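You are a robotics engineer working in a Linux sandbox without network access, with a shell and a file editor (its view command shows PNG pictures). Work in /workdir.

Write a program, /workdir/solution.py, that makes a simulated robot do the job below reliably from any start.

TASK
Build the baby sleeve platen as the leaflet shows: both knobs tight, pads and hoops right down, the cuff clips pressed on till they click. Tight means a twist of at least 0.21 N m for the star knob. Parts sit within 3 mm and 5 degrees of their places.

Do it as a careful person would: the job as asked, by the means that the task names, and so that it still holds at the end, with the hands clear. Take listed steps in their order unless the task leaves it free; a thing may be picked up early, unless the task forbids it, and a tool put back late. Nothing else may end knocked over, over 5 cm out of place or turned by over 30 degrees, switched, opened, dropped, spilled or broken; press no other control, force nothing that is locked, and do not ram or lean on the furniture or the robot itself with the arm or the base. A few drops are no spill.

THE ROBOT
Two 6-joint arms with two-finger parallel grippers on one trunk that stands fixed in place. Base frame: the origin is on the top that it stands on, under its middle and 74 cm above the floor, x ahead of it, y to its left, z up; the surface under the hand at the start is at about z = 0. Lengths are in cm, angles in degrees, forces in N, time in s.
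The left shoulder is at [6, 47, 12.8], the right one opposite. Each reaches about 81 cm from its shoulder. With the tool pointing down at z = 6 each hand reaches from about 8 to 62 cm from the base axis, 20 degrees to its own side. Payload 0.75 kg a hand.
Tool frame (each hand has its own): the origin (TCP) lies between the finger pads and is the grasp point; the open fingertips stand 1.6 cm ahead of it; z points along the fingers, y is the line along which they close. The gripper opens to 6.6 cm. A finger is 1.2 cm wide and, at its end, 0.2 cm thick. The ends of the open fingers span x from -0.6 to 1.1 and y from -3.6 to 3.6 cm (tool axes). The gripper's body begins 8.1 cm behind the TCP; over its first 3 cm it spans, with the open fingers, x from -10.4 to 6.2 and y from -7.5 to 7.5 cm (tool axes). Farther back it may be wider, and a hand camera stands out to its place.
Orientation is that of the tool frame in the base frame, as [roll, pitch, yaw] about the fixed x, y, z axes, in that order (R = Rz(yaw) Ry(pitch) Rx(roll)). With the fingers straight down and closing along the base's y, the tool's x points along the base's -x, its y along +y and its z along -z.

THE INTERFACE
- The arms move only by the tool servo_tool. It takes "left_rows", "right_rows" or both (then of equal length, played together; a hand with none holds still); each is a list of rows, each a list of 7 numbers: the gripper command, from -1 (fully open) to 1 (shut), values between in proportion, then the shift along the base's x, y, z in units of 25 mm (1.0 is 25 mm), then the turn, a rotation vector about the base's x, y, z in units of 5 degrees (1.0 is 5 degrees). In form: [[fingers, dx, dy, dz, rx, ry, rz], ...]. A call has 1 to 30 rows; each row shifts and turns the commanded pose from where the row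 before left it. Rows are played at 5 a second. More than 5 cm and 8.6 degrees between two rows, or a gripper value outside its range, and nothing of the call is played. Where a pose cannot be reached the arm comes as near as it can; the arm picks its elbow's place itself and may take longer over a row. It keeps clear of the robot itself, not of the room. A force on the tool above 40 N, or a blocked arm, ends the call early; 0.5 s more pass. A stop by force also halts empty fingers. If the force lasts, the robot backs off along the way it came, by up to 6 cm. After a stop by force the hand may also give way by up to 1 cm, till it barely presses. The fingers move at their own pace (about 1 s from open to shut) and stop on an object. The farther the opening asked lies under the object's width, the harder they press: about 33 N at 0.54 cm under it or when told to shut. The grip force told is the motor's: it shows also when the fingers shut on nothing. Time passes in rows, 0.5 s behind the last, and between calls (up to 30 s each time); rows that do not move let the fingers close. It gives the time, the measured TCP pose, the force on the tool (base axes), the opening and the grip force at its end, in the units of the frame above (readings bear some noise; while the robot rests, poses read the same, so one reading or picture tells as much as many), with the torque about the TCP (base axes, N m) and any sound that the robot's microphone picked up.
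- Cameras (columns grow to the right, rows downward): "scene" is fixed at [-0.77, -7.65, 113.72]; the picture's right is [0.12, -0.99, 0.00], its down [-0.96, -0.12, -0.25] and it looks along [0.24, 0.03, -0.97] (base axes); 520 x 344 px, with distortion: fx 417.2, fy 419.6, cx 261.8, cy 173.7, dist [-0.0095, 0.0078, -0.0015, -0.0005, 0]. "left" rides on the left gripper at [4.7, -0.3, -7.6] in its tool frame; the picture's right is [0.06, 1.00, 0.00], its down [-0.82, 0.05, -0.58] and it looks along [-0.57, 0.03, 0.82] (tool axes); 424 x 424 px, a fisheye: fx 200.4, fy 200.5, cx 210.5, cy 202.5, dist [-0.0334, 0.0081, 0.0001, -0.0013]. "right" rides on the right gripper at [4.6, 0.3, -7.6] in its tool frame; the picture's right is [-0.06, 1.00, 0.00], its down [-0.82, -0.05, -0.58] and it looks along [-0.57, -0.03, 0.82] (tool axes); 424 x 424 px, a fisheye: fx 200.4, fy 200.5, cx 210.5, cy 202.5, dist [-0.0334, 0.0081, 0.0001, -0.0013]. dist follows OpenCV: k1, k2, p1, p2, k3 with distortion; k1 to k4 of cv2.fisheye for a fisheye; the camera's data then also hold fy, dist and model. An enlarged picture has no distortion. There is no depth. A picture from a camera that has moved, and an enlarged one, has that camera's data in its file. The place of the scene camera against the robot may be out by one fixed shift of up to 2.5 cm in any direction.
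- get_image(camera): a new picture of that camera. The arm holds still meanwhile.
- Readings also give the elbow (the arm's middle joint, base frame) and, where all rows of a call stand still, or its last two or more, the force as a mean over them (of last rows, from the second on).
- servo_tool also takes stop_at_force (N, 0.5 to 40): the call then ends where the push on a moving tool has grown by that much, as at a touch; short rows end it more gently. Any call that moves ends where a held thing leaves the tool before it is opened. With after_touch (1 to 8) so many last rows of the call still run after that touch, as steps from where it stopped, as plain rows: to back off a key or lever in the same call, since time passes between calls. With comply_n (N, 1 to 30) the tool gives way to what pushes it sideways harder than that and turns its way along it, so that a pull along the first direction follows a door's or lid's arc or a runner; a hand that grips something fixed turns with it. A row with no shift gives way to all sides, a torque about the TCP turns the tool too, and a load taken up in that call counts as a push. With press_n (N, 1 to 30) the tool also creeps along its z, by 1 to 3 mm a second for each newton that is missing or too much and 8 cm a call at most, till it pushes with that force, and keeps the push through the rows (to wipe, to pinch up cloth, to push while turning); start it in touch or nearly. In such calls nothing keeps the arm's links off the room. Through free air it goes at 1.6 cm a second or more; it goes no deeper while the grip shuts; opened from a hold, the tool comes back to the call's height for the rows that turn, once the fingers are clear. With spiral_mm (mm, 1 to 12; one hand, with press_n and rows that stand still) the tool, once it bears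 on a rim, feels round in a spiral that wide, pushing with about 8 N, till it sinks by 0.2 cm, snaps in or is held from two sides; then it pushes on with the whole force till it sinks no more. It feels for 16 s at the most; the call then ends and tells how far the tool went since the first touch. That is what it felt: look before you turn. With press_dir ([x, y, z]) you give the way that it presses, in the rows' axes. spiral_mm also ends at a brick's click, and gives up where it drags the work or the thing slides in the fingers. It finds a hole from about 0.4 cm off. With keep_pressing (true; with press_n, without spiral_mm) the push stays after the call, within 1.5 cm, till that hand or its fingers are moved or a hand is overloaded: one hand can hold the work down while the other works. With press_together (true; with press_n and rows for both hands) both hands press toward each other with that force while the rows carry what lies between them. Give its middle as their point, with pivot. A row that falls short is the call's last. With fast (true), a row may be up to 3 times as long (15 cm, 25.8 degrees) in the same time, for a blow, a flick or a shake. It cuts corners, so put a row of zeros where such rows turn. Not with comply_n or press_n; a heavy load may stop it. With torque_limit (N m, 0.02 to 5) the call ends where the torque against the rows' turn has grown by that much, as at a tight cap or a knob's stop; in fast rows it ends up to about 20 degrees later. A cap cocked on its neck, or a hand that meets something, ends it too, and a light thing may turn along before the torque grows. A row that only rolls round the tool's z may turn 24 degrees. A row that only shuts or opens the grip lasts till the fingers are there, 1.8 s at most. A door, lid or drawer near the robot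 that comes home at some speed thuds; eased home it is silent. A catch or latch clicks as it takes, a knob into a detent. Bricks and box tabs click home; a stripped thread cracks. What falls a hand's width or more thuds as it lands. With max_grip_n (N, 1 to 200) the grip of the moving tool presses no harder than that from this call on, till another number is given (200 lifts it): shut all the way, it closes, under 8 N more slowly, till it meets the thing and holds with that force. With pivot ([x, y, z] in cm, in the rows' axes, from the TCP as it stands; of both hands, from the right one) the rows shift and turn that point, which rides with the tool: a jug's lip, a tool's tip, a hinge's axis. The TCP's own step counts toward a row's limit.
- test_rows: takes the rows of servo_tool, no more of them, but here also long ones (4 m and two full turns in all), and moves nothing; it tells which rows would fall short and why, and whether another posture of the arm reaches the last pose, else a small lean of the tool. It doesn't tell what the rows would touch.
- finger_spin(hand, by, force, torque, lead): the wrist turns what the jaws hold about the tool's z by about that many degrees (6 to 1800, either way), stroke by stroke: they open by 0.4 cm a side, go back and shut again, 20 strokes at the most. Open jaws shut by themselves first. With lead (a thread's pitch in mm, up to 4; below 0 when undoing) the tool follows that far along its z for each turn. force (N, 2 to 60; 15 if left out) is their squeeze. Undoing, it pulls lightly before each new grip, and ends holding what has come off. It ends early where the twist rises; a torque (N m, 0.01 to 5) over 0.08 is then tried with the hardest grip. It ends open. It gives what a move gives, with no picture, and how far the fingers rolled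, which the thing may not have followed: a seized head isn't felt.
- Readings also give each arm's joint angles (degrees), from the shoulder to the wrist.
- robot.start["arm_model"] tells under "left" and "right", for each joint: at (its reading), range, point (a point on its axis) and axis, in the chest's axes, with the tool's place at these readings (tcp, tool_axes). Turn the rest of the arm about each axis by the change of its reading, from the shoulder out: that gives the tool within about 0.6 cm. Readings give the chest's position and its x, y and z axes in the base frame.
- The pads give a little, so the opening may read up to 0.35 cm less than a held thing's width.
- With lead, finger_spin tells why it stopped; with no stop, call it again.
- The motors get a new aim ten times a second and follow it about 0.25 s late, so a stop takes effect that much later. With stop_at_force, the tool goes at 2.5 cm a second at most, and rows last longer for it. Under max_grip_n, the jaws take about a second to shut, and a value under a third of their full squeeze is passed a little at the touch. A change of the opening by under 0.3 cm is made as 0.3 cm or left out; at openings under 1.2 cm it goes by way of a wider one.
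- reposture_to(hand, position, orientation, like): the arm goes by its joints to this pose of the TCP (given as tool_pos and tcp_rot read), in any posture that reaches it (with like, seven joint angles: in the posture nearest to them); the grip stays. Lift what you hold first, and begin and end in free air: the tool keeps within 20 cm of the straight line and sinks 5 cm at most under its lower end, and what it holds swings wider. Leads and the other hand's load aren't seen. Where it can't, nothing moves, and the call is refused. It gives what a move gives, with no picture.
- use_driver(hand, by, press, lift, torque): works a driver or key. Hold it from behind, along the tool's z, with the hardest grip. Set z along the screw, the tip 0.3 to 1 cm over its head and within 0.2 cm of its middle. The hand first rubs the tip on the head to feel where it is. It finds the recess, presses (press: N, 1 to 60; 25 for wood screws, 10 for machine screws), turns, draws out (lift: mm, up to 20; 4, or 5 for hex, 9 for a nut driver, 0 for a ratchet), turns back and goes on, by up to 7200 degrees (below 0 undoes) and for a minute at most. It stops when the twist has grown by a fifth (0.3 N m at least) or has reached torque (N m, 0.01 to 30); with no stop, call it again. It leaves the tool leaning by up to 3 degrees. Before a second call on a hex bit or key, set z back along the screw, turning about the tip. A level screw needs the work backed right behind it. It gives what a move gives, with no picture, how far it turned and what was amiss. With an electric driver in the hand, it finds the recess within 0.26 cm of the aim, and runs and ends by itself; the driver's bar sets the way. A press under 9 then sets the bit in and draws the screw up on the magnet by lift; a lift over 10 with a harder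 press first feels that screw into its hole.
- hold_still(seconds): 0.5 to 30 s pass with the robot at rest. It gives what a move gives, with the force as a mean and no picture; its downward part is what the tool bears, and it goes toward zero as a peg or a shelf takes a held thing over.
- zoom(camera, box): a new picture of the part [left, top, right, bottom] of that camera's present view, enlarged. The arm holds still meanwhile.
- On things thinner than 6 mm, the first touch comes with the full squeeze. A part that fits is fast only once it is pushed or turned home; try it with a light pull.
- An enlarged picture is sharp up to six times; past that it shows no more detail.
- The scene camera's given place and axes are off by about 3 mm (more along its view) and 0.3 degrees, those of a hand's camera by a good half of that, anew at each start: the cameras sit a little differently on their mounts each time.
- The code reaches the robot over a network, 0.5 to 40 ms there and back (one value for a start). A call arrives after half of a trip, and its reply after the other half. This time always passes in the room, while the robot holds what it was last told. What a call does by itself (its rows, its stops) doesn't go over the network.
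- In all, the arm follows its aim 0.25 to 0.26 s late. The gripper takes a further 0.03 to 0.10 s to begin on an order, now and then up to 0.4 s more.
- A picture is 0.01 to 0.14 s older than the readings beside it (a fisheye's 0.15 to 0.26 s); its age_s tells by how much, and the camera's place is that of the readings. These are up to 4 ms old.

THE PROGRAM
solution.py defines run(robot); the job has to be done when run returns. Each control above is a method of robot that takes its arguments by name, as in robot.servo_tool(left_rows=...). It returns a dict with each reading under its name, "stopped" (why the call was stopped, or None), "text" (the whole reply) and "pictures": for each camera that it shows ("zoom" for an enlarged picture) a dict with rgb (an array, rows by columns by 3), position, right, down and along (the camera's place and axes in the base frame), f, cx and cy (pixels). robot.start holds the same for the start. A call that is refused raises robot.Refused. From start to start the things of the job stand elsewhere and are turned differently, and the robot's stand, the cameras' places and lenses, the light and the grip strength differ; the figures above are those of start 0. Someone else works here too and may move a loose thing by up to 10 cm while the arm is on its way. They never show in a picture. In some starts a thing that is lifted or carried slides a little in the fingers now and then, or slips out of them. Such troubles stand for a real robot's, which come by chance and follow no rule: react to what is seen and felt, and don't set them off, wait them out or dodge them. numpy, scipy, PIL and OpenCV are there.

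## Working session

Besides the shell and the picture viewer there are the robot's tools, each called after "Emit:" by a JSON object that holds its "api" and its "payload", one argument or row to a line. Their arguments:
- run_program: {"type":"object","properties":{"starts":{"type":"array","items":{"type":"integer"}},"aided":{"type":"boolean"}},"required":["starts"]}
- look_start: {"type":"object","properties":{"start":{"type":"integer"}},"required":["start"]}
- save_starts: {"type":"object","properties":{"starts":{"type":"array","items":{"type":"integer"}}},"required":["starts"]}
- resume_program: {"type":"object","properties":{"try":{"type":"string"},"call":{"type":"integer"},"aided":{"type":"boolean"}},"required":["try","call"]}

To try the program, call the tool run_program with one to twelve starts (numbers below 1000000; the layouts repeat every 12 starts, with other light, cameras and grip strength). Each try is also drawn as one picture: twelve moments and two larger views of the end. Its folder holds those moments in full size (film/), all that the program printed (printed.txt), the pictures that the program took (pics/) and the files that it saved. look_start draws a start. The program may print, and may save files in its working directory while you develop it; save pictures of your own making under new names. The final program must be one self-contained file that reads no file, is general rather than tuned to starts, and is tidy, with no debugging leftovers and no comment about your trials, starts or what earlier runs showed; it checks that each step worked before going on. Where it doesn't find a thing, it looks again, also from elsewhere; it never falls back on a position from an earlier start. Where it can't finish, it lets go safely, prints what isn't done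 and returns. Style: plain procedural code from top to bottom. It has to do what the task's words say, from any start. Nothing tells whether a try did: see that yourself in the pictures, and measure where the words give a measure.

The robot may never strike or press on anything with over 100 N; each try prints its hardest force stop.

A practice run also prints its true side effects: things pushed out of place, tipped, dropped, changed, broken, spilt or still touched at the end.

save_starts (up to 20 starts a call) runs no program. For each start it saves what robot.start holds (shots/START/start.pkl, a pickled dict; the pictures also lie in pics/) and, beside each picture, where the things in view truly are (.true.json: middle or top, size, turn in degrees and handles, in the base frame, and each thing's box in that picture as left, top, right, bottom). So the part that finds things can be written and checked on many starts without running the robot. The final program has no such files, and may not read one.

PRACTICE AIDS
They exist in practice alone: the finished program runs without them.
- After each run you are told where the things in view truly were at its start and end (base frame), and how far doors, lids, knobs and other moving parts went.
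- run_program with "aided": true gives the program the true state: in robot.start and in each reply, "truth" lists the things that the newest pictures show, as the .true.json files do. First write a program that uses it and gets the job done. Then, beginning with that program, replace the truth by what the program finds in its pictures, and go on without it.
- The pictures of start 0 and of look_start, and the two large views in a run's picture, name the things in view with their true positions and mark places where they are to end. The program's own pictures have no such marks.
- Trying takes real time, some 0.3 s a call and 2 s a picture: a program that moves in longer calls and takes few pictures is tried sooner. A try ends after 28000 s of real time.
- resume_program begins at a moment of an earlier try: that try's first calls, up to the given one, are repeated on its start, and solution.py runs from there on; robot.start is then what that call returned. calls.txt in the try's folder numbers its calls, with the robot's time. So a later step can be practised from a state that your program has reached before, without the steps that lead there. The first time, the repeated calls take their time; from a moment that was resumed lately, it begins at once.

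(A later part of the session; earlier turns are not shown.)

```bash
cd /workdir && cp -r src dev/src_ctx8 && cat src/00_head.py src/40_world.py
```

```text
"""Build the baby sleeve platen.

The scene camera finds the parts; the hand cameras then measure every part, and the
place it goes to, by fitting its known edges.  Lengths are in cm, angles in degrees.
A pose is a 4 x 4 matrix; a part's own frame has its origin in the middle of its
underside, and x along its length.
"""
import functools
import itertools

import cv2
import numpy as np
from scipy.ndimage import gaussian_filter1d
from scipy.spatial.transform import Rotation


# ---------------------------------------------------------------- poses

def unit(v):
    return v / (np.linalg.norm(v, axis=-1, keepdims=True) + 1e-12)


def turn(vector):
    """Rotation matrix of a rotation vector in degrees."""
    return cv2.Rodrigues(np.radians(np.asarray(vector, float)))[0]


def pose(x=0.0, y=0.0, z=0.0, yaw=0.0, pitch=0.0, roll=0.0):
    T = np.eye(4)
    T[:3, :3] = turn([0, 0, yaw]) @ turn([0, pitch, 0]) @ turn([roll, 0, 0])
    T[:3, 3] = x, y, z
    return T


def inv(T):
    S = np.eye(4)
    S[:3, :3] = T[:3, :3].T
    S[:3, 3] = -S[:3, :3] @ T[:3, 3]
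    return S


def apply(T, points):
    return np.asarray(points, float) @ T[:3, :3].T + T[:3, 3]


def moved(T, step):
    """T shifted by step[:3] and turned about its own origin by step[3:] (base axes)."""
    S = T.copy()
    S[:3, :3] = turn(step[3:6]) @ T[:3, :3]
    S[:3, 3] += step[:3]
    return S


def raised(T, height):
    return moved(T, np.array([0, 0, height, 0, 0, 0.0]))


def gap(T, S):
    """The step that takes T to S."""
    angle = Rotation.from_matrix(S[:3, :3] @ T[:3, :3].T).as_rotvec(degrees=True)
    return np.r_[S[:3, 3] - T[:3, 3], angle]


def heading(T):
    return np.degrees(np.arctan2(T[1, 0], T[0, 0]))


def lean(T):
    return np.degrees(np.arccos(np.clip(T[2, 2], -1, 1)))


def size(v):
    return float(np.linalg.norm(v))


def spread(*deviations, axes=np.eye(4)):
    """Covariance of a step with these deviations along and about the axes of a pose."""
    scaled = np.kron(np.eye(2), axes[:3, :3]) * deviations
    return scaled @ scaled.T




# ---------------------------------------------------------------- the room
# A part is a dict: its kind, its pose (None while it is lost), and once it is built in,
# its seat, which is its pose on the base, its sway there, whether it is fast (screwed tight or clicked on),
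# and whether it has been seen to be home.

parts = []
NO_SOLIDS = np.zeros((0, 6, 4))
scene = {}          # the scene camera's place and the error of its height; the table's sides
SWAY = 1.3          # how far a part can turn on its pins
FOOT = 11.2, 7.0    # radius and height of the room round its foot that an arm refuses to enter
OVERHANG = 3.5      # how far the arms may go beyond the table's sides


def the(kind):
    return next(part for part in parts if part['kind'] == kind)


def carried(part):
    return any(arms[hand]['load'] is part for hand in HANDS)


def resting(*but):
    """The parts whose places are known and that are not in a hand."""
    return [part for part in parts if part['pose'] is not None and not carried(part) and all(part is not p for p in but)]


def in_platen(part):
    return part['kind'] == 'base' or part['seat'] is not None


def perched(part):
    """Whether a loose part lies on something instead of on the table."""
    return part['seat'] is None and not np.allclose(laid(part['kind'], part['pose']), part['pose'], atol=0.01)


def carrier(part):
    """The part that this one moves with: its bed, or else itself."""
    return support_of(part['kind'], part['seat']) if part['seat'] is not None and RULES[part['kind']]['on'] == 'bed' else part


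def seat_pose(kind, seat):
    support = support_of(kind, seat)
    return support['pose'] @ (seat if support['seat'] is None else inv(support['seat']) @ seat)


def move_platen(T):
    """Note the base's pose, and with it that of all that is built in."""
    the('base')['pose'] = T
    for part in (part for kind in ORDER for part in built(kind)):
        pivot = RULES[part['kind']]['keys'].mean(0)
        part['pose'] = None if T is None else seat_pose(part['kind'], part['seat']) @ pose(*pivot, part['sway']) @ pose(*-pivot)


def group_of(some, origin):
    return [(part['kind'], inv(origin) @ part['pose']) for part in some]


def bodies_of(some, origin):
    """Parts as bodies for a fit, one for each part; those that are built in can sway about their guides."""
    bodies = []
    for part in some:
        sway = np.zeros(6)
        if part['seat'] is not None:
            pivot = apply(part['pose'], RULES[part['kind']]['keys'].mean(0))
            sway = SWAY / 2 * np.r_[np.radians(np.cross(UP, origin[:3, 3] - pivot)), UP]
        bodies.append((group_of([p for p in some if carrier(p) is part], origin), np.outer(sway, sway)))
    return bodies


def solids_of(some, T=np.eye(4)):
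    return np.concatenate([NO_SOLIDS, *[placed(SHAPES[part['kind']]['solids'], T @ part['pose']) for part in some]])


def beam(a, b, half):
    along = unit(b - a)
    across = unit(np.cross(along, [0.01, 0.02, 1]))
    T = pose(*a)
    T[:3, :3] = np.c_[along, across, np.cross(along, across)]
    return placed(block(-half, size(b - a) + half, -half, half, -half, half), T)


def octagon(centre, radius, height):
    side = 0.42 * radius
    return [placed(block(-radius, radius, -side, side, -2, height), pose(*centre, 0, yaw)) for yaw in (0, 45, 90, 135)]


def trunk_solids():
    """The pole with its head, and the two plinths that the arms turn on."""
    origin = pose(*belief['errors'][:, :2].mean(0))
    solids = [block(-3.8, 3.8, -3.8, 3.8, 0, 7), beam(np.array([0, 0, 5.0]), np.array([-19, 0, 56.0]), 2.5),
              block(-24, -6, -9, 9, 55, 77), *octagon((0, 0), 5, 1)]
    for hand in HANDS:
        solids += octagon(arms[hand]['shoulder'][:2], 10.5, 2) + octagon(arms[hand]['shoulder'][:2], 7, 17)
    return placed(np.array(solids), origin)


def arm_solids(hand, q):
    """Upper arm, forearm, and the gripper with its fingers."""
    elbow, wrist, T = where(hand, q)
    return np.array([beam(arms[hand]['shoulder'] + [0, 0, 4], elbow, 4.5), beam(elbow, wrist, 4.0),
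                     placed(block(-12.5, 6.5, -4, 4, -20, -7), T), placed(block(-3, 3, -8, 8, -12, -4), T),
                     placed(block(-2, 2.5, -5.5, 5.5, -4, 2), T)])


def other(hand):
    return HANDS[1 - HANDS.index(hand)]


def obstacles(hand, *but):
    return np.concatenate([solids_of(resting(*but)), trunk_solids(), arm_solids(other(hand), joints(other(hand)))])


@functools.lru_cache(maxsize=200)
def gripper_balls(opening):
    """Balls that cover the gripper, as rows of place (tool frame) and radius."""
    balls = []
    for side, back in itertools.product((1, -1), (0, 0.8, 1.7, 2.7, 4, 5.5, 7.2)):
        for outer in (1, -1) if back else (1,):
            ends = [finger_corner(side, across, outer, back, opening) for across in (1, -1)]
            balls += [[*point, 0.06 * back] for point in np.linspace(*ends, 3 if back > 1 else 2)]
    for box in ((-2.5, 2.5, -7.5, 7.5, -11, -7.6), (5.9, 5.9, -1.2, 1.2, -9.6, -7.4), (-10.7, -5, -2.5, 2.5, -10.3, -10.3),
                (-12.2, -12.2, -2.5, 2.5, -13.4, -13.4), (-8.7, 3, -2.5, 2.5, -16, -16)):
        balls += [[*point, 0.6] for point in lattice(box, 5.1)]
    return np.array(balls)


def inside_sides(points):
    """How far points lie inside the nearer side of the table."""
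    return np.minimum(points[..., 1] - scene['sides'][0], scene['sides'][1] - points[..., 1])


def clearance(hand, q, solids, balls, table=True):
    """For each row of joints, how far the balls on the tool and the arm stay from the solids and the room's limits."""
    elbow, wrist, T = where(hand, q)
    on_tool = np.einsum('nij,pj->npi', T[:, :3, :3], balls[:, :3]) + T[:, None, :3, 3]
    upper = about(2, q[:, 0]) @ about(1, q[:, 1])
    on_arm = np.stack([elbow + share * (wrist - elbow) for share in np.linspace(0, 1, 5)]
                      + [elbow + upper @ (-6, side, 0) for side in (3, -3)], 1)
    points, radii = np.concatenate([on_tool, on_arm], 1), np.r_[balls[:, 3], np.full(5, 4.5), 2.0, 2.0]
    foot = arms[hand]['shoulder'][:2] + belief['errors'][HANDS.index(hand), :2]
    off_foot = np.maximum(np.linalg.norm(points[..., :2] - foot, axis=2) - FOOT[0], points[..., 2] - FOOT[1])
    room = np.min([distances(points, solids), inside_sides(points) + OVERHANG, off_foot], 0)
    if table:
        room = np.minimum(room, points[..., 2])
    return (room - radii).min(1)


def tool_balls(hand):
    """The gripper as it is now, with what it holds."""
    balls, load = gripper_balls(round(now[hand + '_grip_width'], 1)), arms[hand]['load']
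    if load is None:
        return balls
    hull = apply(load['grip'], SHAPES[load['kind']]['hull'])
    return np.vstack([balls, np.c_[hull, np.zeros(len(hull))]])


# ---------------------------------------------------------------- routes

TUCKED = np.array([0, -20.0, 100, 0, 100, 0])
STANCES = (TUCKED, np.array([0, -5.0, 75, 0, 110, 0]), np.array([0, -5.0, 105, 0, 80, 0]))


def detours(hand, a, b):
    """Ways from the joints a to the joints b, as lists of waypoints."""
    def lifted(q, height):
        return solve(hand, raised(where(hand, q)[2], height))

    def drawn_in(q, stance, roll):
        return np.r_[q[0], stance[1:5], roll[5]]
    yield [b]
    for height in (4, 9, 16):
        yield [lifted(a, height), b]
        yield [lifted(b, height), b]
        yield [lifted(a, height), lifted(b, height), b]
    for stance, height in itertools.product(STANCES, (0, 8)):
        for first, second in ((a, b), (a, a), (b, b)):
            yield [lifted(a, height), drawn_in(a, stance, first), drawn_in(b, stance, second), lifted(b, height), b]


def travel(robot, hand, goal):
    """Take the arm to these joints, clear of everything that is known."""
    start, solids, balls = joints(hand), obstacles(hand), tool_balls(hand)
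    wanted = min(2.5, clearance(hand, np.array([start, goal]), solids, balls).min() - 0.3)
    best, most = None, -np.inf
    for way in detours(hand, start, goal):
        if leeway(hand, np.array(way)).min() < min(0, leeway(hand, np.array([start, goal])).min()) - 0.5:
            continue
        room = clearance(hand, paced(hand, [start, *way], 2.5), solids, balls).min()
        if room > most:
            best, most = way, room
        if room >= wanted:
            break
    print('  travel', hand, goal.round(), 'ways', best and len(best), 'room', round(most, 1), round(wanted, 1))  # dev
    if most < min(0.5, wanted):
        raise Trouble('no clear way')
    stopped = drive(robot, hand, best)
    if stopped:
        raise Trouble(stopped)


def park(robot, hand):
    if np.abs(joints(hand) - TUCKED).max() > 8:
        travel(robot, hand, TUCKED)
```

```bash
cd /workdir && cat src/50_look.py
```

```text
# ---------------------------------------------------------------- looking with a hand's camera

gains = {}                              # white balance of each camera
TILE = 120                              # side of an enlarged part of a hand's picture
SLIPS = ((0, 0, 0), (0, 0, 8), (0, 0, -8), (1, 0, 0), (-1, 0, 0), (0, 0.6, 0), (0, 0, 18), (0, 0, -18))     # x, z, pitch
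COVERED = dict(clip=0.82, knob=0.62)     # the least coverage of parts whose other rests have edges that might fit
FLAT = spread(1, 1, 0.25, 0.8, 0.8, 10)  # how a part on the table may differ from a first guess


def take(robot, camera, box=None):
    if box is None:
        now.update(robot.get_image(camera=camera))
    else:
        now.update(robot.zoom(camera=camera, box=[int(round(edge)) for edge in box]))
    pic = now['pictures'][camera if box is None else 'zoom']
    if camera not in gains and table_colour(pic['rgb']) is not None:
        gains[camera] = white_gains(pic['rgb'])
    return balanced(pic, gains.get(camera, 1.0))


def camera_pose(pic):
    T = pose(*pic['position'])
    T[:3, :3] = Rotation.from_matrix(np.c_[pic['right'], pic['down'], pic['along']]).as_matrix()
    return T


def carried_over(pic, T):
    """The picture as it would have been taken with everything moved by T."""
    right, down, along, position = (T @ camera_pose(pic))[:3].T
    return dict(pic, right=right, down=down, along=along, position=position, robot=placed(pic['robot'], T))


def stamp(hand, pics, T):
    """Give a hand's pictures the place that its camera has with the tool at T, and the robot's solids."""
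    fingers = np.array([finger_solid(side, now[hand + '_grip_width']) for side in (1, -1)])
    solids = np.concatenate([placed(fingers, T, 0.06), trunk_solids(), arm_solids(other(hand), joints(other(hand)))])
    right, down, along, position = (T @ arms[hand]['camera'])[:3].T
    for pic in pics:
        pic.update(right=right, down=down, along=along, position=position, robot=solids)


def photograph(robot, hand, points=()):
    """The hand's picture, and enlarged ones round these points, once the arm is at rest."""
    now.update(robot.hold_still(seconds=0.5))
    pics, centres = [take(robot, hand)], []
    stamp(hand, pics, tool(hand))
    middle_pixel = np.array([pics[0]['cx'], pics[0]['cy']])
    for point in points:
        out = project(pics[0], np.array(point)) - middle_pixel
        centre = middle_pixel + out * min(1, 140 / size(out))
        if size(out) < 200 and all(np.abs(centre - c).max() > 0.35 * TILE for c in centres):
            centres.append(centre)
            pics.append(take(robot, hand, [*centre - TILE / 2, *centre + TILE / 2]))
    stamp(hand, pics, tool(hand))
    return pics


def find_fingers(robot, hand):
    """Correct the camera's place on the gripper by where it sees the open fingers."""
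    set_fingers(robot, hand, OPEN)
    T = tool(hand)
    pics = photograph(robot, hand, apply(T, [(0.4, 3.5, 1), (0.4, -3.5, 1)]))
    for pic in pics:
        pic['robot'] = NO_SOLIDS
    seen, _, share, count = fit_pose(pics, [('fingers', pose())], T, spread(0.2, 0.2, 0.25, 0.01, 0.01, 0.01, axes=T),
                                     NO_SOLIDS, (0.7, 0.4, 0.2, 0.1, 0.06))
    print('  fingers', hand, (inv(T) @ seen)[:3, 3].round(2), round(share, 2), count)  # dev
    if share > 0.6:
        arms[hand]['camera'] = inv(seen) @ T @ arms[hand]['camera']
    return share > 0.6


def load_solids(hand, T):
    load = arms[hand]['load']
    return NO_SOLIDS if load is None else placed(SHAPES[load['kind']]['solids'], T @ load['grip'], 0.12)


def recognise(hand, pics, some, origin, guess):
    """Fit known parts in the hand's picture as one group, and learn the arm's errors from them.

    Gives the pose of their origin in the tool frame, or None."""
    T, is_platen, bodies = tool(hand), any(map(in_platen, some)), bodies_of(some, origin)
    blockers = np.concatenate([load_solids(hand, T), solids_of(resting(*some), guess)])
    fits = [fit_bodies(pics[:1], bodies, guess @ origin, spread(0.7, 0.7, 0.7, 2, 2, 2), blockers, reaches)
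            for reaches in ((0.7, 0.35, 0.15), (1.6, 1.2, 0.6, 0.3, 0.15))]
    seen, doubt, share, count, steps = fits[fits[1][3] > 1.1 * fits[0][3]]
    print('  orient', 'platen' if is_platen else 'loose', gap(seen, origin).round(2), round(share, 2), count, 'sd', np.sqrt(np.diag(doubt)).round(2), [round(p['sway'] + s[5], 1) for p, s in zip(some, steps) if p['kind'] == 'bed' and is_platen])  # dev
    record('orient', hand, pics[:1], [(b[0], moved(seen, s)) for b, s in zip(bodies, steps)], blockers)  # dev
    if share < 0.5 or count < 40:
        return None
    pushed = learn(hand, seen, origin, 2 * doubt + spread(0.12, 0.12, 0.1, 0.3, 0.3, 0.35), is_platen)
    if pushed is None:
        return None
    for part, step in zip(some, steps):
        part['sway'] = float(np.clip(part['sway'] + step[5], -SWAY, SWAY))
    move_platen(moved(the('base')['pose'], pushed))
    stamp(hand, pics, tool(hand))
    return inv(T) @ seen


def orient(hand, pics, guess=np.eye(4)):
    """A view: a hand's pictures, and the motions that take the known poses to where they show things:
    one for the platen (None if it isn't made out), and one for the loose parts."""
    base = recognise(hand, pics, list(filter(in_platen, resting())), the('base')['pose'], guess)
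    origin = pose(*apply(tool(hand), (0, 0, 3))[:2])
    near = [part for part in resting() if not in_platen(part) and part['kind'] != 'leaflet'
            and size(part['pose'][:2, 3] - origin[:2, 3]) < 22 + tool(hand)[2, 3] / 2]
    seen = recognise(hand, pics, near, origin, np.eye(4))
    return dict(pics=pics, platen=None if base is None else tool(hand) @ base @ inv(the('base')['pose']),
                left_over=np.eye(4) if seen is None else tool(hand) @ seen @ inv(origin))


def look(robot, hand, points=()):
    return orient(hand, photograph(robot, hand, points))


def by_its_holes(pics, riser, T, blockers):
    """The pose of a riser that is seen at T, turned round or rolled over as the holes in its top show."""
    upright, holes = T if lean(T) < 45 else T @ inv(ON_SIDE), np.zeros(2)
    for end, x in itertools.product((0, 1), RULES['riser']['keys'][:, 0]):
        points = apply(upright @ pose(yaw=180 * end), np.c_[np.vstack([ring(x, 0, 0.18, 8), ring(x, 0, 0.75, 8)]), np.full(16, RISER)])
        for pic in pics[::-1]:
            uv = project(pic, points)
            if in_view(pic, uv).all() and not hidden(pic['position'], points, np.concatenate([pic['robot'], blockers])).any():
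                hole, top = np.split(sample(pic['img'], uv[None])[0], 2)
                holes[end] += min(np.linalg.norm(hole - top.mean(0), axis=1).mean() / (size(top.mean(0)) + 10), 0.4) - 0.15
                break
    print('  holes', holes.round(2))  # dev
    if holes.max() > 0.15:
        return upright @ pose(yaw=180 * (holes[1] > holes[0] + 0.1))
    return rolled_over(riser, T) if holes.max() < -0.08 and lean(T) < 45 and riser['source'] is not None else T


def rolled_over(riser, T):
    """The pose of a riser that seems to stand at T but lies on its side, having rolled away from where it was taken."""
    return T @ pose(yaw=180 * (apply(inv(T), riser['source'])[1] < 0)) @ ON_SIDE


def fit_part(pics, kind, expected, doubt, blockers):
    """A part's pose near the expected one, and the share of its edges that agree."""
    starts = [expected @ pose(yaw=yaw) for yaw in (range(-24, 37, 12) if kind == 'knob' else (0,))]
    T, _, share, count = max((fit_pose(pics, [(kind, pose())], S, doubt, blockers, (0.9, 0.5, 0.25, 0.12, 0.07)) for S in starts),
                             key=lambda fit: fit[2])
    print('  measure', kind, gap(expected, T).round(2), round(share, 2), count)  # dev
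    return min(alike(kind, T), key=lambda S: size(gap(S, expected)[3:])), share * (count >= 25)


def measure(hand, view, part):
    """Where a part is in the view, or None if it is not about where it was."""
    kind, pics, left_over = part['kind'], view['pics'], view['left_over']
    if (in_platen(part) or perched(part)) and view['platen'] is not None:
        left_over = view['platen']
    blockers = np.concatenate([solids_of(resting(part), left_over), load_solids(hand, tool(hand))])
    doubt = spread(0.3, 0.3, 0.2, 1.5, 1.5, 10) if part['seat'] is not None or perched(part) else FLAT
    T, share = fit_part(pics, kind, left_over @ part['pose'], doubt, blockers)
    record('measure', hand, pics, [([(kind, pose())], T)], blockers)  # dev
    if kind in ('clip', 'knob'): print('  cover', round(coverage(pics, kind, T, blockers), 2))  # dev
    if kind == 'riser' and part['seat'] is None and share > 0.35:
        lie = by_its_holes(pics, part, T, blockers)
        if size(gap(T, lie)[3:]) > 45:
            part['pose'] = settled(kind, inv(left_over) @ lie)
            raise Trouble('the riser lies another way round')
    if share < 0.55 or (kind in COVERED and part['seat'] is None and coverage(pics, kind, T, blockers) < COVERED[kind]):
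        return None
    if not in_platen(part):
        part['pose'] = settled(kind, inv(left_over) @ T)
    return T


def measure_load(hand, pics):
    """Note how the part lies between the fingers.  Tells whether it could be made out.

    It is taken to lie about as it was gripped, unless a slipped pose suits the pictures better."""
    load, T = arms[hand]['load'], tool(hand)
    squashed = np.diag([1, (now[hand + '_grip_width'] + 0.11) / 3 if load['kind'] == 'pad' else 1, 1, 1])
    shapes = [(load['kind'], load['gripped'] @ squashed)]
    best = fit_pose(pics, shapes, T, spread(0.1, 0.06, 0.1, 1, 1, 1, axes=T), NO_SOLIDS, (0.15, 0.08, 0.05))
    slipped = False
    for k, (x, z, pitch) in enumerate(SLIPS):
        if best[2] > (0.75 if k else 0.9):
            break
        fit = fit_pose(pics, shapes, T @ pose(x, 0, z, pitch=pitch), spread(0.4, 0.1, 0.4, 1.5, 5, 1.5, axes=T), NO_SOLIDS,
                       (0.6, 0.3, 0.15, 0.08, 0.05))
        if fit[2] > best[2] + 0.04:
            best, slipped = fit, True
    seen, doubt, share, count = best
    print('  load', load['kind'], gap(np.eye(4), inv(T) @ seen).round(2), round(share, 2), count, slipped * 'SLIPPED')  # dev
    record('load', hand, pics, [(shapes, seen)], tool=T)  # dev
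    if share < 0.45 or count < 25:
        return False
    load['grip'] = inv(T) @ seen @ load['gripped']
    if slipped:
        load['gripped'] = load['grip']
    return True


def find_again(view, part):
    """Search the view for a loose part that is not where it was.  It counts as lost if it isn't there.

    Gives its pose in the view if it lies much as it did."""
    kind, left_over, before = part['kind'], view['left_over'], part['pose']
    centre = apply(before, middle(kind))[:2]
    found = find(view['pics'], kind, centre - 14, centre + 14, solids_of(resting(part), left_over), 1, FLAT)
    part['pose'] = laid(kind, inv(left_over) @ found[0]) if found else None
    for T in alike(kind, part['pose']) if found else ():
        if size(gap(before, T)[:3]) < 2.5 and size(gap(before, T)[3:]) < 12:
            part['pose'] = T
            return left_over @ T
    return None


def vantage(hand, target, height, yaws):
    """Clear joints from which the hand's camera looks at the target, with the tool at the first yaw that does."""
    poses = np.array([pose(*target[:2], height, yaw) @ pose(back, pitch=pitch, roll=180)
                      for yaw in yaws for back, pitch in ((6, 0), (6, 20), (0, 0), (12, 20), (0, -20))])
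    q = solve(hand, poses)
    good = (leeway(hand, q) > 3) & (clearance(hand, q, obstacles(hand), tool_balls(hand)) > 4)
    return q[good.argmax()] if good.any() else None


def calibrate(robot, hand):
    """Learn an arm's errors from looks at the base and the parts round it, with the tool turned different ways."""
    base, side, looks = the('base'), arms[hand]['side'], 0
    for turned, out, height in ((0, 0, 20), (90, 0, 14), (-90, 8, 14), (0, 22, 14)):
        yaws = side * (60 + turned + np.array([0, 25, -25, 50, -50]))
        q = vantage(hand, base['pose'][:3, 3] + [2, side * out, 0], height, yaws)
        if q is None:
            continue
        travel(robot, hand, q)
        pics, guess = photograph(robot, hand), np.eye(4)
        if looks < 2:
            centre = base['pose'][:2, 3]
            found = find(pics, 'base', centre - 16, centre + 16, NO_SOLIDS, 1, spread(2, 2, 2, 5, 5, 10))
            guess = found[0] @ inv(base['pose']) if found else guess
        looks += orient(hand, pics, guess)['platen'] is not None
    if looks < 2:
        raise Displaced("the %s hand's camera can't make out the base" % hand)
    arms[hand]['calibrated'] = True


# ---------------------------------------------------------------- searching the table

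TABLE = np.array([[-12, -62], [68, 62]])
SCENE_TILE = np.array([150, 100])


def missing():
    return [part for part in parts if part['pose'] is None and part['seat'] is None]


def find_platen(pics):
    """Note where the base is, with all that is built in on it, if the pictures show it."""
    taken = solids_of(resting())
    move_platen(pose())
    bodies = bodies_of(list(filter(in_platen, resting())), pose())
    fits = [fit_bodies(pics, bodies, S, FLAT, taken, (1.6, 1.2, 0.6, 0.3, 0.15, 0.1)) for kind in ('base', 'platen')
            for T in likely_poses(pics, kind, *TABLE, taken, 1) for S in variants(kind, T)]
    print('  find platen', [(fit[0][:3, 3].round(1), round(heading(fit[0])), round(fit[2], 2), fit[3]) for fit in fits])  # dev
    best = max((fit for fit in fits if fit[2] > 0.6), key=lambda fit: fit[3], default=None)
    move_platen(best and laid('base', best[0]))


def find_missing(pics, left_over=np.eye(4), low=TABLE[0], high=TABLE[1]):
    if the('base')['pose'] is None:
        unsettle(0.1)
        if built('riser'):
            return find_platen(pics)
    for kind in dict.fromkeys(part['kind'] for part in missing()):
        lost = [part for part in missing() if part['kind'] == kind]
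        bounds = (np.maximum(low, (35, -35)), np.minimum(high, (68, 35))) if kind == 'leaflet' else (low, high)
        if (bounds[1] - bounds[0]).min() > 10:
            for part, T in zip(lost, find(pics, kind, *bounds, solids_of(resting(), left_over), len(lost), FLAT)):
                part['pose'] = laid(kind, inv(left_over) @ T)


def find_sides(pic):
    """Widen the table's known sides to where the scene camera's picture shows its top."""
    view, points = top_view([pic], (0, -74), (70, 74), 0)
    across = points[0, (likeness(np.nan_to_num(view), 'teal') > 0.5).mean(0) > 0.15, 1]
    scene['sides'] = [across.min(initial=scene['sides'][0]), across.max(initial=scene['sides'][1])]


def scene_pictures(robot):
    """The scene camera's picture, and enlarged ones that cover the table."""
    pics = [take(robot, 'scene')]
    find_sides(pics[0])
    pixels = project(pics[0], lattice((*TABLE[:, 0], *TABLE[:, 1], 0, 0), 6))
    low, high = np.maximum(pixels.min(0), 0), np.minimum(pixels.max(0), pics[0]['rgb'].shape[1::-1])
    counts = np.ceil((high - low - 10) / (SCENE_TILE - 10)).astype(int)
    for corner in itertools.product(*map(np.linspace, low, high - SCENE_TILE, counts)):
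        if ((pixels > corner) & (pixels < corner + SCENE_TILE)).all(1).sum() > 3:
            pics.append(take(robot, 'scene', [*corner, *corner + SCENE_TILE]))
    solids = np.concatenate([trunk_solids(), *[arm_solids(hand, joints(hand)) for hand in HANDS]])
    for pic in pics:
        pic['robot'] = solids
    if scene['lift'] is None:
        found = find(pics, 'base', *TABLE, NO_SOLIDS, 1, spread(1, 1, 1.5, 0.3, 0.3, 10))
        scene['lift'] = found[0][2, 3] if found else None
    for pic in pics:
        pic['position'] = pic['position'] - [0, 0, scene['lift'] or 0]
    return pics


def stand_aside(robot, eye, spots, wanted):
    """Put each arm where it hides least of the wanted spots from the eye.  Tells which stay hidden."""
    covered = np.zeros(len(spots), bool)
    for hand in HANDS:
        q = np.array([stance + [arms[hand]['side'] * swing, 0, 0, 0, 0, 0] for stance in STANCES[:2] for swing in (0, 15, -30, -60)])
        q = q[clearance(hand, q, obstacles(hand), tool_balls(hand)) > 1]
        shadows = [hidden(eye, spots, arm_solids(hand, stance)) for stance in q]
        best = np.argmin([wanted[mask].sum() for mask in shadows])
        travel(robot, hand, q[best])
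        covered |= shadows[best]
    return covered


def search(robot):
    """Find the missing parts: with the scene camera, the arms standing in different ways; then with the hands."""
    spots = lattice((0, 58, -52, 52, 0, 0), 4)
    wanted = np.ones(len(spots))
    for _ in range(3):
        if not missing():
            return
        covered = stand_aside(robot, scene['eye'], spots, wanted)
        wanted[~covered] *= 0.1
        pics = scene_pictures(robot)
        if scene['lift'] is not None:
            find_missing(pics)
        record('scene', 'scene', pics[:1], [([(p['kind'], p['pose']) for p in resting()], pose())])  # dev
    for hand, (x, y) in itertools.product(HANDS, ((18, 22), (40, 35), (38, 8), (18, 2), (24, 45))):
        if not missing() or the('base')['pose'] is None:
            return
        make_ready(robot, hand)
        target = np.array([x, y * arms[hand]['side']])
        q = vantage(hand, target, 22, (0, 45, -45, 90, -90, 135, -135))
        if q is not None:
            travel(robot, hand, q)
            view = look(robot, hand)
            find_missing(view['pics'], view['left_over'], target - 25, target + 25)


def make_ready(robot, hand):
    """Give this hand the table, and see that its errors are known."""
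    park(robot, other(hand))
    for _ in range(2):
        if not arms[hand]['fingers found']:
            arms[hand]['fingers found'] = find_fingers(robot, hand)
        if not arms[hand]['calibrated']:
            calibrate(robot, hand)
```

```bash
cd /workdir && cat src/70_act.py
```

```text
# ---------------------------------------------------------------- taking and putting down

def key_points(part, T):
    return apply(T, np.vstack([middle(part['kind']), RULES[part['kind']]['keys']]))


def holding(hand):
    load = arms[hand]['load']
    return load is not None and abs(now[hand + '_grip_width'] - load['width']) < 0.6


def check_load(hand, pics):
    kind = arms[hand]['load']['kind']
    if not holding(hand):
        raise Trouble('the %s slipped out of the fingers' % kind)
    if not measure_load(hand, pics):
        raise Trouble("can't make out the %s in the fingers" % kind)


def look_at_load(robot, hand):
    part = arms[hand]['load']
    check_load(hand, photograph(robot, hand, key_points(part, tool(hand) @ part['grip'])))


def rise(robot, hand, height):
    """Lift the tool straight up; where it can't go so, by the shoulder alone."""
    goal = raised(tool(hand), height)
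    if leeway(hand, solve(hand, goal)) > -2:
        stopped = shift(robot, hand, goal)
    else:
        angle = np.degrees(height / size((goal[:3, 3] - arms[hand]['shoulder'])[:2]))
        stopped = drive(robot, hand, [joints(hand) - [0, angle, 0, 0, 0, 0]], 2.0)
    if stopped:
        raise Trouble(stopped)


def close_in(robot, hand, part, S, opening):
    """Bring the fingers down to the pose S on a part, looking on the way.  Gives the part's pose as seen."""
    kind = part['kind']
    set_fingers(robot, hand, opening)
    travel(robot, hand, solve(hand, raised(part['pose'] @ S, OVER)))
    top = apply(part['pose'], SHAPES[kind]['hull'])[:, 2].max()
    for height in (top + 1.2 - apply(part['pose'] @ S, FINGERTIP)[2], 0, None):
        view = look(robot, hand, [apply(part['pose'], middle(kind))])
        seen = measure(hand, view, part)
        if seen is None and not in_platen(part):
            seen = find_again(view, part)
        if seen is None:
            raise (Displaced if in_platen(part) else Trouble)('the %s is not where it was' % kind)
        if height is not None:
            steer(robot, hand, raised(seen @ S, height), FINGERTIP, 0.15 if height else 0.08)
    print('  closed in', gap(seen @ S, tool(hand)).round(2))  # dev
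    if size(gap(seen @ S, tool(hand))[:3]) > 0.55:
        raise Trouble("the hand can't get to the %s" % kind)
    return seen


def rake(robot, hand, plan):
    """Draw a part along the table.  It has to be looked for afterwards."""
    part, way, touch = plan['part'], plan['rake'], plan['touch']
    behind = pose(*-way['run_up'] * way['direction']) @ touch
    seen = close_in(robot, hand, part, behind, way['gape'])
    part['pose'] = None
    if not way['run_up'] and abs(set_fingers(robot, hand, 0) - 0.55) > 0.3:
        raise Trouble("the fingers missed the base's pin")
    for length in [*np.linspace(0, plan['length'], int(plan['length']) + 2), plan['length']]:
        station, drag = seen @ raked(way, length), np.multiply(now[hand + '_wrist_force'], (1, 1, 0))
        if size(drag) > 25 or drive(robot, hand, [solve(hand, station @ touch)], 0.6, force=-drag):
            raise Trouble("the %s won't slide" % part['kind'])
        print('  raked', gap(station @ touch, tool(hand)).round(2), now[hand + '_wrist_force'], now[hand + '_grip_width'])  # dev
    if way['run_up']:
        shift(robot, hand, station @ behind)
    else:
        drive(robot, hand, [joints(hand)])
        set_fingers(robot, hand, way['gape'])
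    rise(robot, hand, OVER)


def grasp(robot, hand, part, way, seen):
    """Shut the fingers on a part that is seen between them.  They centre it and square it up."""
    x, _, z, _, pitch, _ = gap(np.eye(4), inv(tool(hand)) @ seen @ way['pose'])
    grip = pose(x, 0, z, pitch=pitch) @ inv(way['pose'])
    part.update(grip=grip, gripped=grip, width=way['width'])
    width = set_fingers(robot, hand, 0)
    print('  width', width, now[hand + '_finger_force'])  # dev
    if abs(width - way['width']) > 0.5:
        raise Trouble('the fingers missed the %s' % part['kind'])


def pick(robot, hand, part, way):
    """Take a loose part by this hold, and lift it."""
    grasp(robot, hand, part, way, close_in(robot, hand, part, way['pose'], way['gape']))
    if part['kind'] == 'riser' and part['source'] is not None and now[hand + '_grip_width'] > way['width'] + 0.08:
        part['pose'] = rolled_over(part, part['pose'])
        raise Trouble('the riser lies on its side')
    arms[hand]['load'], part['source'] = part, part['pose'][:3, 3]
    rise(robot, hand, OVER)
    look_at_load(robot, hand)


def let_go(robot, hand):
    """Open the fingers a little, and lift them clear; if one is under the part, draw them out first."""
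    set_fingers(robot, hand, now[hand + '_grip_width'] + 1.0)
    arms[hand]['load'] = None
    if abs(tool(hand)[2, 1]) > 0.5:
        shift(robot, hand, tool(hand) @ pose(z=-3), 0.6)
    rise(robot, hand, 5)
    set_fingers(robot, hand, OPEN)


def lower(robot, hand, goal, limit=7.0, step=0.9, wobble=0.0):
    """Take the tool down to the goal in short steps, or till it bears on something."""
    for _ in range(int(gap(goal, tool(hand))[2] / step) + 4):
        left = gap(goal, tool(hand))[2]
        if left < 0.08:
            break
        stopped = shift(robot, hand, raised(goal, max(left - step, -0.05)), 0.05 if wobble else 0.5, touch=3.5, wobble=wobble, rest=0)
        print('    lower', gap(goal, tool(hand)).round(2), now[hand + '_wrist_force'], stopped)  # dev
        if stopped or push(hand) > limit:
            break


def press(robot, hand, force):
    """Push straight down with the fingertips from where they bear, and ease off again.  Tells whether something clicked."""
    clicked = False
    for share in (0.35, 0.55, 0.7, 0.85, 1, 1):
        if share > 0.6 or force > 15:
            drive(robot, hand, [joints(hand)], 0.2, force=(0, 0, -share * force), rest=2)
            print('    press', tool(hand)[:3, 3].round(2), end='')  # dev
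            show(hand)  # dev
            if clicked:
                break
            clicked = 'snap' in now['text'] or 'click' in now['text']
    drive(robot, hand, [joints(hand)], 0.2, force=(0, 0, -0.5), rest=2)
    return clicked or 'snap' in now['text']


def put_down(robot, hand, place):
    """Set what the hand holds down on the table."""
    part = arms[hand]['load']
    travel(robot, hand, solve(hand, raised(place @ inv(part['grip']), OVER)))
    view = look(robot, hand, key_points(part, tool(hand) @ part['grip']))
    check_load(hand, view['pics'])
    goal = view['left_over'] @ place @ inv(part['grip'])
    steer(robot, hand, raised(goal, 1.0), within=0.3)
    lower(robot, hand, raised(goal, -0.6), 8, 0.4)
    part['pose'] = laid(part['kind'], place)
    let_go(robot, hand)


# ---------------------------------------------------------------- building in

FINE = (0.3, 0.15, 0.08, 0.05)
GRAZE = 0.2             # edges that pass so near to something are taken to be hidden
PRESSES = dict(hoop=12, clip=30)        # N; the other parts get 6
TWIST = 0.38            # N m as read, with the wrist's own friction in it
NUDGES = ((0, 0), (0, 0), (0.18, 0), (-0.18, 0), (0, 0.18), (0, -0.18))      # where to try when a part won't go on


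def guides(kind, T):
    return apply(raised(T, RULES[kind]['entry']), RULES[kind]['keys'])


def best_view(hand, kind, seat, near, tried):
    """The tool pose beside near, and away from the tried ones, from which the camera tells most about the seat's guides."""
    support = support_of(kind, seat)
    shape, T, solids = SHAPES[support['kind']], seat_pose(kind, seat), placed(solids_of(resting(support)), pose(), GRAZE)
    poses = np.array([pose(*turn([0, 0, heading(T)]) @ step) @ near for step in lattice((-6, 6, -6, 6, 0, 3), 3)])
    q = solve(hand, poses)
    poses = poses[(leeway(hand, q) > 1) & (clearance(hand, q, obstacles(hand), tool_balls(hand)) > 1.5)]
    costs = []
    for P in poses:
        pic = dict(arms[hand]['lens'])
        stamp(hand, [pic], P)
        blockers = np.concatenate([pic['robot'], solids, load_solids(hand, P), placed(shape['solids'], support['pose'], -0.03)])
        _, points, uv, normal = seen_edges(pic, shape, support['pose'], blockers)
        variance = 0
        for guide in guides(kind, T):
            rows = edge_rows(pic, points, uv, normal, guide)[1]
            variance += np.trace(np.linalg.inv(np.linalg.inv(spread(0.3, 0.3, 0.2, 0.5, 0.5, 1.5)) + rows.T @ rows / 3)[:2, :2])
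        repeats = sum(size(gap(P, before)[:3]) < 2 for before in tried)
        costs.append(variance / len(RULES[kind]['keys']) + (0.007 * size(gap(near, P)[:3])) ** 2 + 0.01 * repeats)
    print('  view', len(poses) and (gap(near, poses[np.argmin(costs)])[:2].round(1), np.sqrt(min(costs)).round(2)))  # dev
    return poses[np.argmin(costs)] if costs else near


def fit_seat(hand, pics, some, known, expected, doubt, reaches):
    """A seat's pose as these parts of the platen show it in the pictures, and its covariance; as expected if they don't."""
    blockers = np.concatenate([placed(solids_of(resting(*some)), expected @ inv(known), GRAZE), load_solids(hand, tool(hand))])
    bodies = bodies_of(some, known) if len(some) > 1 else [(group_of(some, known), np.zeros((6, 6)))]
    seen, found, share, count, _ = fit_bodies(pics, bodies, expected, doubt, blockers, reaches)
    record('support', hand, pics, [(group_of(some, known), seen)], blockers)  # dev
    print('  support', len(some), gap(expected, seen).round(2), round(share, 2), count, np.sqrt(np.diag(found)).round(2))  # dev
    return (seen, found) if share > 0.5 and count > 25 else (expected, doubt)


def seat_in_view(hand, view, kind, seat, *but):
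    """A seat's pose in a view that shows the platen, and its covariance: by the whole platen, then by the seat's guides."""
    known = seat_pose(kind, seat)
    seen, doubt = fit_seat(hand, view['pics'], list(filter(in_platen, resting(*but))), known, view['platen'] @ known,
                           spread(0.2, 0.2, 0.15, 0.5, 0.5, 0.8), FINE[:3])
    play = spread(0.06, 0.15 if RULES[kind]['on'] == 'bed' else 0.06, 0.04, 0.2, 0.2, 0.5, axes=seen)
    return fit_seat(hand, view['pics'], [support_of(kind, seat)], known, seen, doubt + play, FINE if RULES[kind]['on'] == 'bed' else FINE[1:])


def sight_seat(robot, hand, kind, seat, tried):
    """Look at a seat from where it shows best.  Gives its pose as seen, and the covariance."""
    part = arms[hand]['load']
    for _ in range(3):
        known = seat_pose(kind, seat)
        tried.append(best_view(hand, kind, seat, raised(known, RULES[kind]['entry'] + 3.5) @ inv(part['grip']), tried))
        travel(robot, hand, solve(hand, tried[-1]))
        view = look(robot, hand, [*guides(kind, known), *key_points(part, tool(hand) @ part['grip'])])
        check_load(hand, view['pics'])
        if view['platen'] is not None:
            return seat_in_view(hand, view, kind, seat)
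    raise Displaced("can't make out the seat of the %s" % kind)


def sight_again(robot, hand, seat, seen, doubt):
    """Look at the held part and its seat once more, after a short move.  Gives the seat's pose and covariance."""
    part = arms[hand]['load']
    kind = part['kind']
    pics = photograph(robot, hand, [*guides(kind, seen), *key_points(part, tool(hand) @ part['grip'])])
    check_load(hand, pics)
    doubt = doubt + spread(0.04, 0.04, 0.04, 0.1, 0.1, 0.1)
    return fit_seat(hand, pics, [support_of(kind, seat)], seat_pose(kind, seat), seen, doubt, FINE[1:])


def misfit(kind, state):
    """How far a part's keys lie beside their guides at most, and how high the highest is, given its pose on the seat."""
    keys = RULES[kind]['keys']
    off = apply(state, keys) - keys
    print('  state', off.round(2).tolist(), gap(np.eye(4), state)[3:].round(1))  # dev
    return np.linalg.norm(off[:, :2], axis=1).max(), off[:, 2].max()


def slide_on(robot, hand, seat):
    """Lower the held part onto its guides."""
    part = arms[hand]['load']
    kind = part['kind']
    rule, tried = RULES[kind], []
    for nudge in NUDGES:
        seen, doubt = sight_seat(robot, hand, kind, seat, tried)
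        steer(robot, hand, raised(seen, rule['entry'] + 1.3) @ inv(part['grip']), within=0.3)
        seen, doubt = sight_again(robot, hand, seat, seen, 2 * doubt)
        aim, lead = seen @ pose(*nudge), apply(part['grip'], rule['lead'])
        steer(robot, hand, raised(aim, rule['entry'] + 0.3) @ inv(part['grip']), lead, 0.1)
        drive(robot, hand, [trimmed(hand, raised(aim, rule['entry'] - 0.22) @ inv(part['grip']), lead)], 0.005, touch=3.5, wobble=0.22)
        print('    entered', (apply(tool(hand), lead) - apply(raised(aim, rule['entry']), rule['lead'])).round(2), now[hand + '_wrist_force'])  # dev
        unsettle(0.1)
        for height in rule['stages']:
            lower(robot, hand, raised(aim, height) @ inv(part['grip']), wobble=0.16)
            seen, doubt = sight_again(robot, hand, seat, seen, doubt)
            beside, above = misfit(kind, inv(seen) @ tool(hand) @ part['grip'])
            if beside > 0.45 or above > height + rule['slack']:
                break
        else:
            return
        rise(robot, hand, rule['entry'] + 2 - min(above, rule['entry']))
    raise Trouble("the %s won't go onto its seat" % kind)


def both_sides(hand, T):
    """Joints for two looks at a thing at T, from either side of where the hand is."""
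    for side in (1, -1):
        steps = side * np.array([(0, 5, 0), (3, 4, 0), (-3, 4, 0), (0, 3, 0), (4, 0, 0), (0, 0, 0)])
        q = solve(hand, np.array([pose(*T[:3, :3] @ step) @ tool(hand) for step in steps]))
        good = (leeway(hand, q) > 1) & (clearance(hand, q, obstacles(hand), tool_balls(hand)) > 1.5)
        yield q[np.r_[good[:-1], True].argmax()]


def inspect(robot, hand, part):
    """Look at a built-in part from two sides.  Tells whether it is right down; if it is off its guides, it counts as loose."""
    kind, seat, pics = part['kind'], part['seat'], []
    for q in list(both_sides(hand, part['pose'])):
        travel(robot, hand, q)
        view = look(robot, hand, key_points(part, part['pose']))
        if view['platen'] is not None:
            onto_seat = inv(seat_in_view(hand, view, kind, seat, part)[0])
            pics += [carried_over(pic, onto_seat) for pic in view['pics']]
    known = seat_pose(kind, seat)
    state, share = fit_part(pics, kind, inv(known) @ part['pose'], spread(0.3, 0.3, 0.4, 3, 3, 10), solids_of(resting(part), inv(known)))
    record('inspect', hand, pics, [([(kind, pose())], state)], solids_of(resting(part), inv(known)))  # dev
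    if share < 0.5:
        return False
    beside, above = misfit(kind, state)
    if not part['fast'] and (beside > 0.4 or above > 0.6 * RULES[kind]['entry'] + 0.6 * (kind in ('knob', 'clip'))):
        part.update(seat=None, pose=known @ state)
    elif kind == 'knob':
        part['seat'] = seat @ pose(yaw=heading(state))
    return beside < 0.25 and above < 0.18


def free_roll(hand):
    """The least and the greatest roll of the wrist that the tool can go to from where it is."""
    q = np.tile(joints(hand), (57, 1))
    q[:, 5] = np.linspace(-168, 168, len(q))
    solids = np.concatenate([solids_of([p for p in resting() if p['seat'] is None and p['kind'] != 'base']), trunk_solids()])
    blocked = q[clearance(hand, q, solids, gripper_balls(4.0)) < 1, 5] - joints(hand)[5]
    return (max(joints(hand)[5] + blocked[blocked < 0].max(initial=-999) + 6, -168),
            min(joints(hand)[5] + blocked[blocked > 0].min(initial=999) - 6, 168))


def twist(hand):
    """The torque against tightening, N m."""
    return now[hand + '_ft_torque'][2]


def tighten(robot, hand):
    """Turn a knob that has begun to bind on in small steps.  Tells whether it got tight."""
    twists = [0]
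    while len(twists) < 25 and joints(hand)[5] < 171:
        roll(robot, hand, 0.9, 1, rest=2)
        twists.append(now[hand + '_ft_torque'][2])
        if np.mean(twists[-2:]) > TWIST:
            break
    print('  twists', twists)  # dev
    return np.mean(sorted(twists)[-3:]) > TWIST - 0.06


def screw_down(robot, hand, part):
    """Turn a knob that is gripped on its stud down, stroke by stroke, till it is tight."""
    way = HOLDS['knob'][0]
    for _ in range(30):
        least, greatest = free_roll(hand)
        drive(robot, hand, [joints(hand)], 0.2, force=(0, 0, -8), rest=0)
        stopped = roll(robot, hand, max(greatest - joints(hand)[5], 0), 5, torque_limit=0.25)
        print('  stroke', joints(hand)[5].round(), tool(hand)[:3, 3].round(2), now[hand + '_wrist_force'], now[hand + '_ft_torque'], bool(stopped))  # dev
        unsettle(0.15)
        if stopped and tighten(robot, hand):
            return
        knob = tool(hand) @ part['grip']
        set_fingers(robot, hand, 4.2)
        roll(robot, hand, -72 * ((joints(hand)[5] - least - 20) // 72), 15)
        knob = min(alike('knob', knob), key=lambda S: size(gap(S @ way['pose'], tool(hand))[3:]))
        pics = photograph(robot, hand, [apply(knob, middle('knob'))])
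        seen, share = fit_part(pics, 'knob', knob, spread(0.3, 0.3, 0.1, 1, 1, 10), NO_SOLIDS)
        record('knob', hand, pics, [([('knob', pose())], seen)])  # dev
        print('  knob', gap(knob, seen).round(2), round(share, 2), seen[:3, 3].round(2))  # dev
        if share < 0.5:
            raise Trouble("can't make out the knob on its stud")
        steer(robot, hand, pose(*seen[:3, 3], heading(seen)) @ way['pose'], within=0.1)
        grasp(robot, hand, part, way, seen)
    raise Trouble("the knob won't get tight")


def drive_home(robot, hand, part):
    """Screw or press home a built-in part that the fingers hold or bear on; then let go, and look at it."""
    kind = part['kind']
    part['tries'] += 1
    unsettle(0.15)
    if kind == 'knob':
        screw_down(robot, hand, part)
        part['fast'] = True
    else:
        part['fast'] |= press(robot, hand, PRESSES.get(kind, 6)) and kind == 'clip'
    let_go(robot, hand)
    part['home'] = inspect(robot, hand, part) and (part['fast'] or kind != 'clip')
    truths(robot, hand, part['kind'])  # dev


def build_in(robot, hand, seat):
    """Put the held part on its seat, and drive it home."""
    part = arms[hand]['load']
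    slide_on(robot, hand, seat)
    part.update(seat=seat, pose=seat_pose(part['kind'], seat), sway=0.0, home=False, tries=0)
    arms[hand]['load'] = None
    checkpoint(part['kind'] + ' on', hand=hand)  # dev
    drive_home(robot, hand, part)


def fasten(robot, hand, part, way):
    """Go to a built-in part that isn't home yet, and drive it home."""
    if way['width']:
        grasp(robot, hand, part, way, close_in(robot, hand, part, way['pose'], way['gape']))
    else:
        seen = close_in(robot, hand, part, pose(z=0.4) @ way['pose'], way['gape'])
        lower(robot, hand, raised(seen @ way['pose'], -0.2), step=0.3)
    drive_home(robot, hand, part)
```

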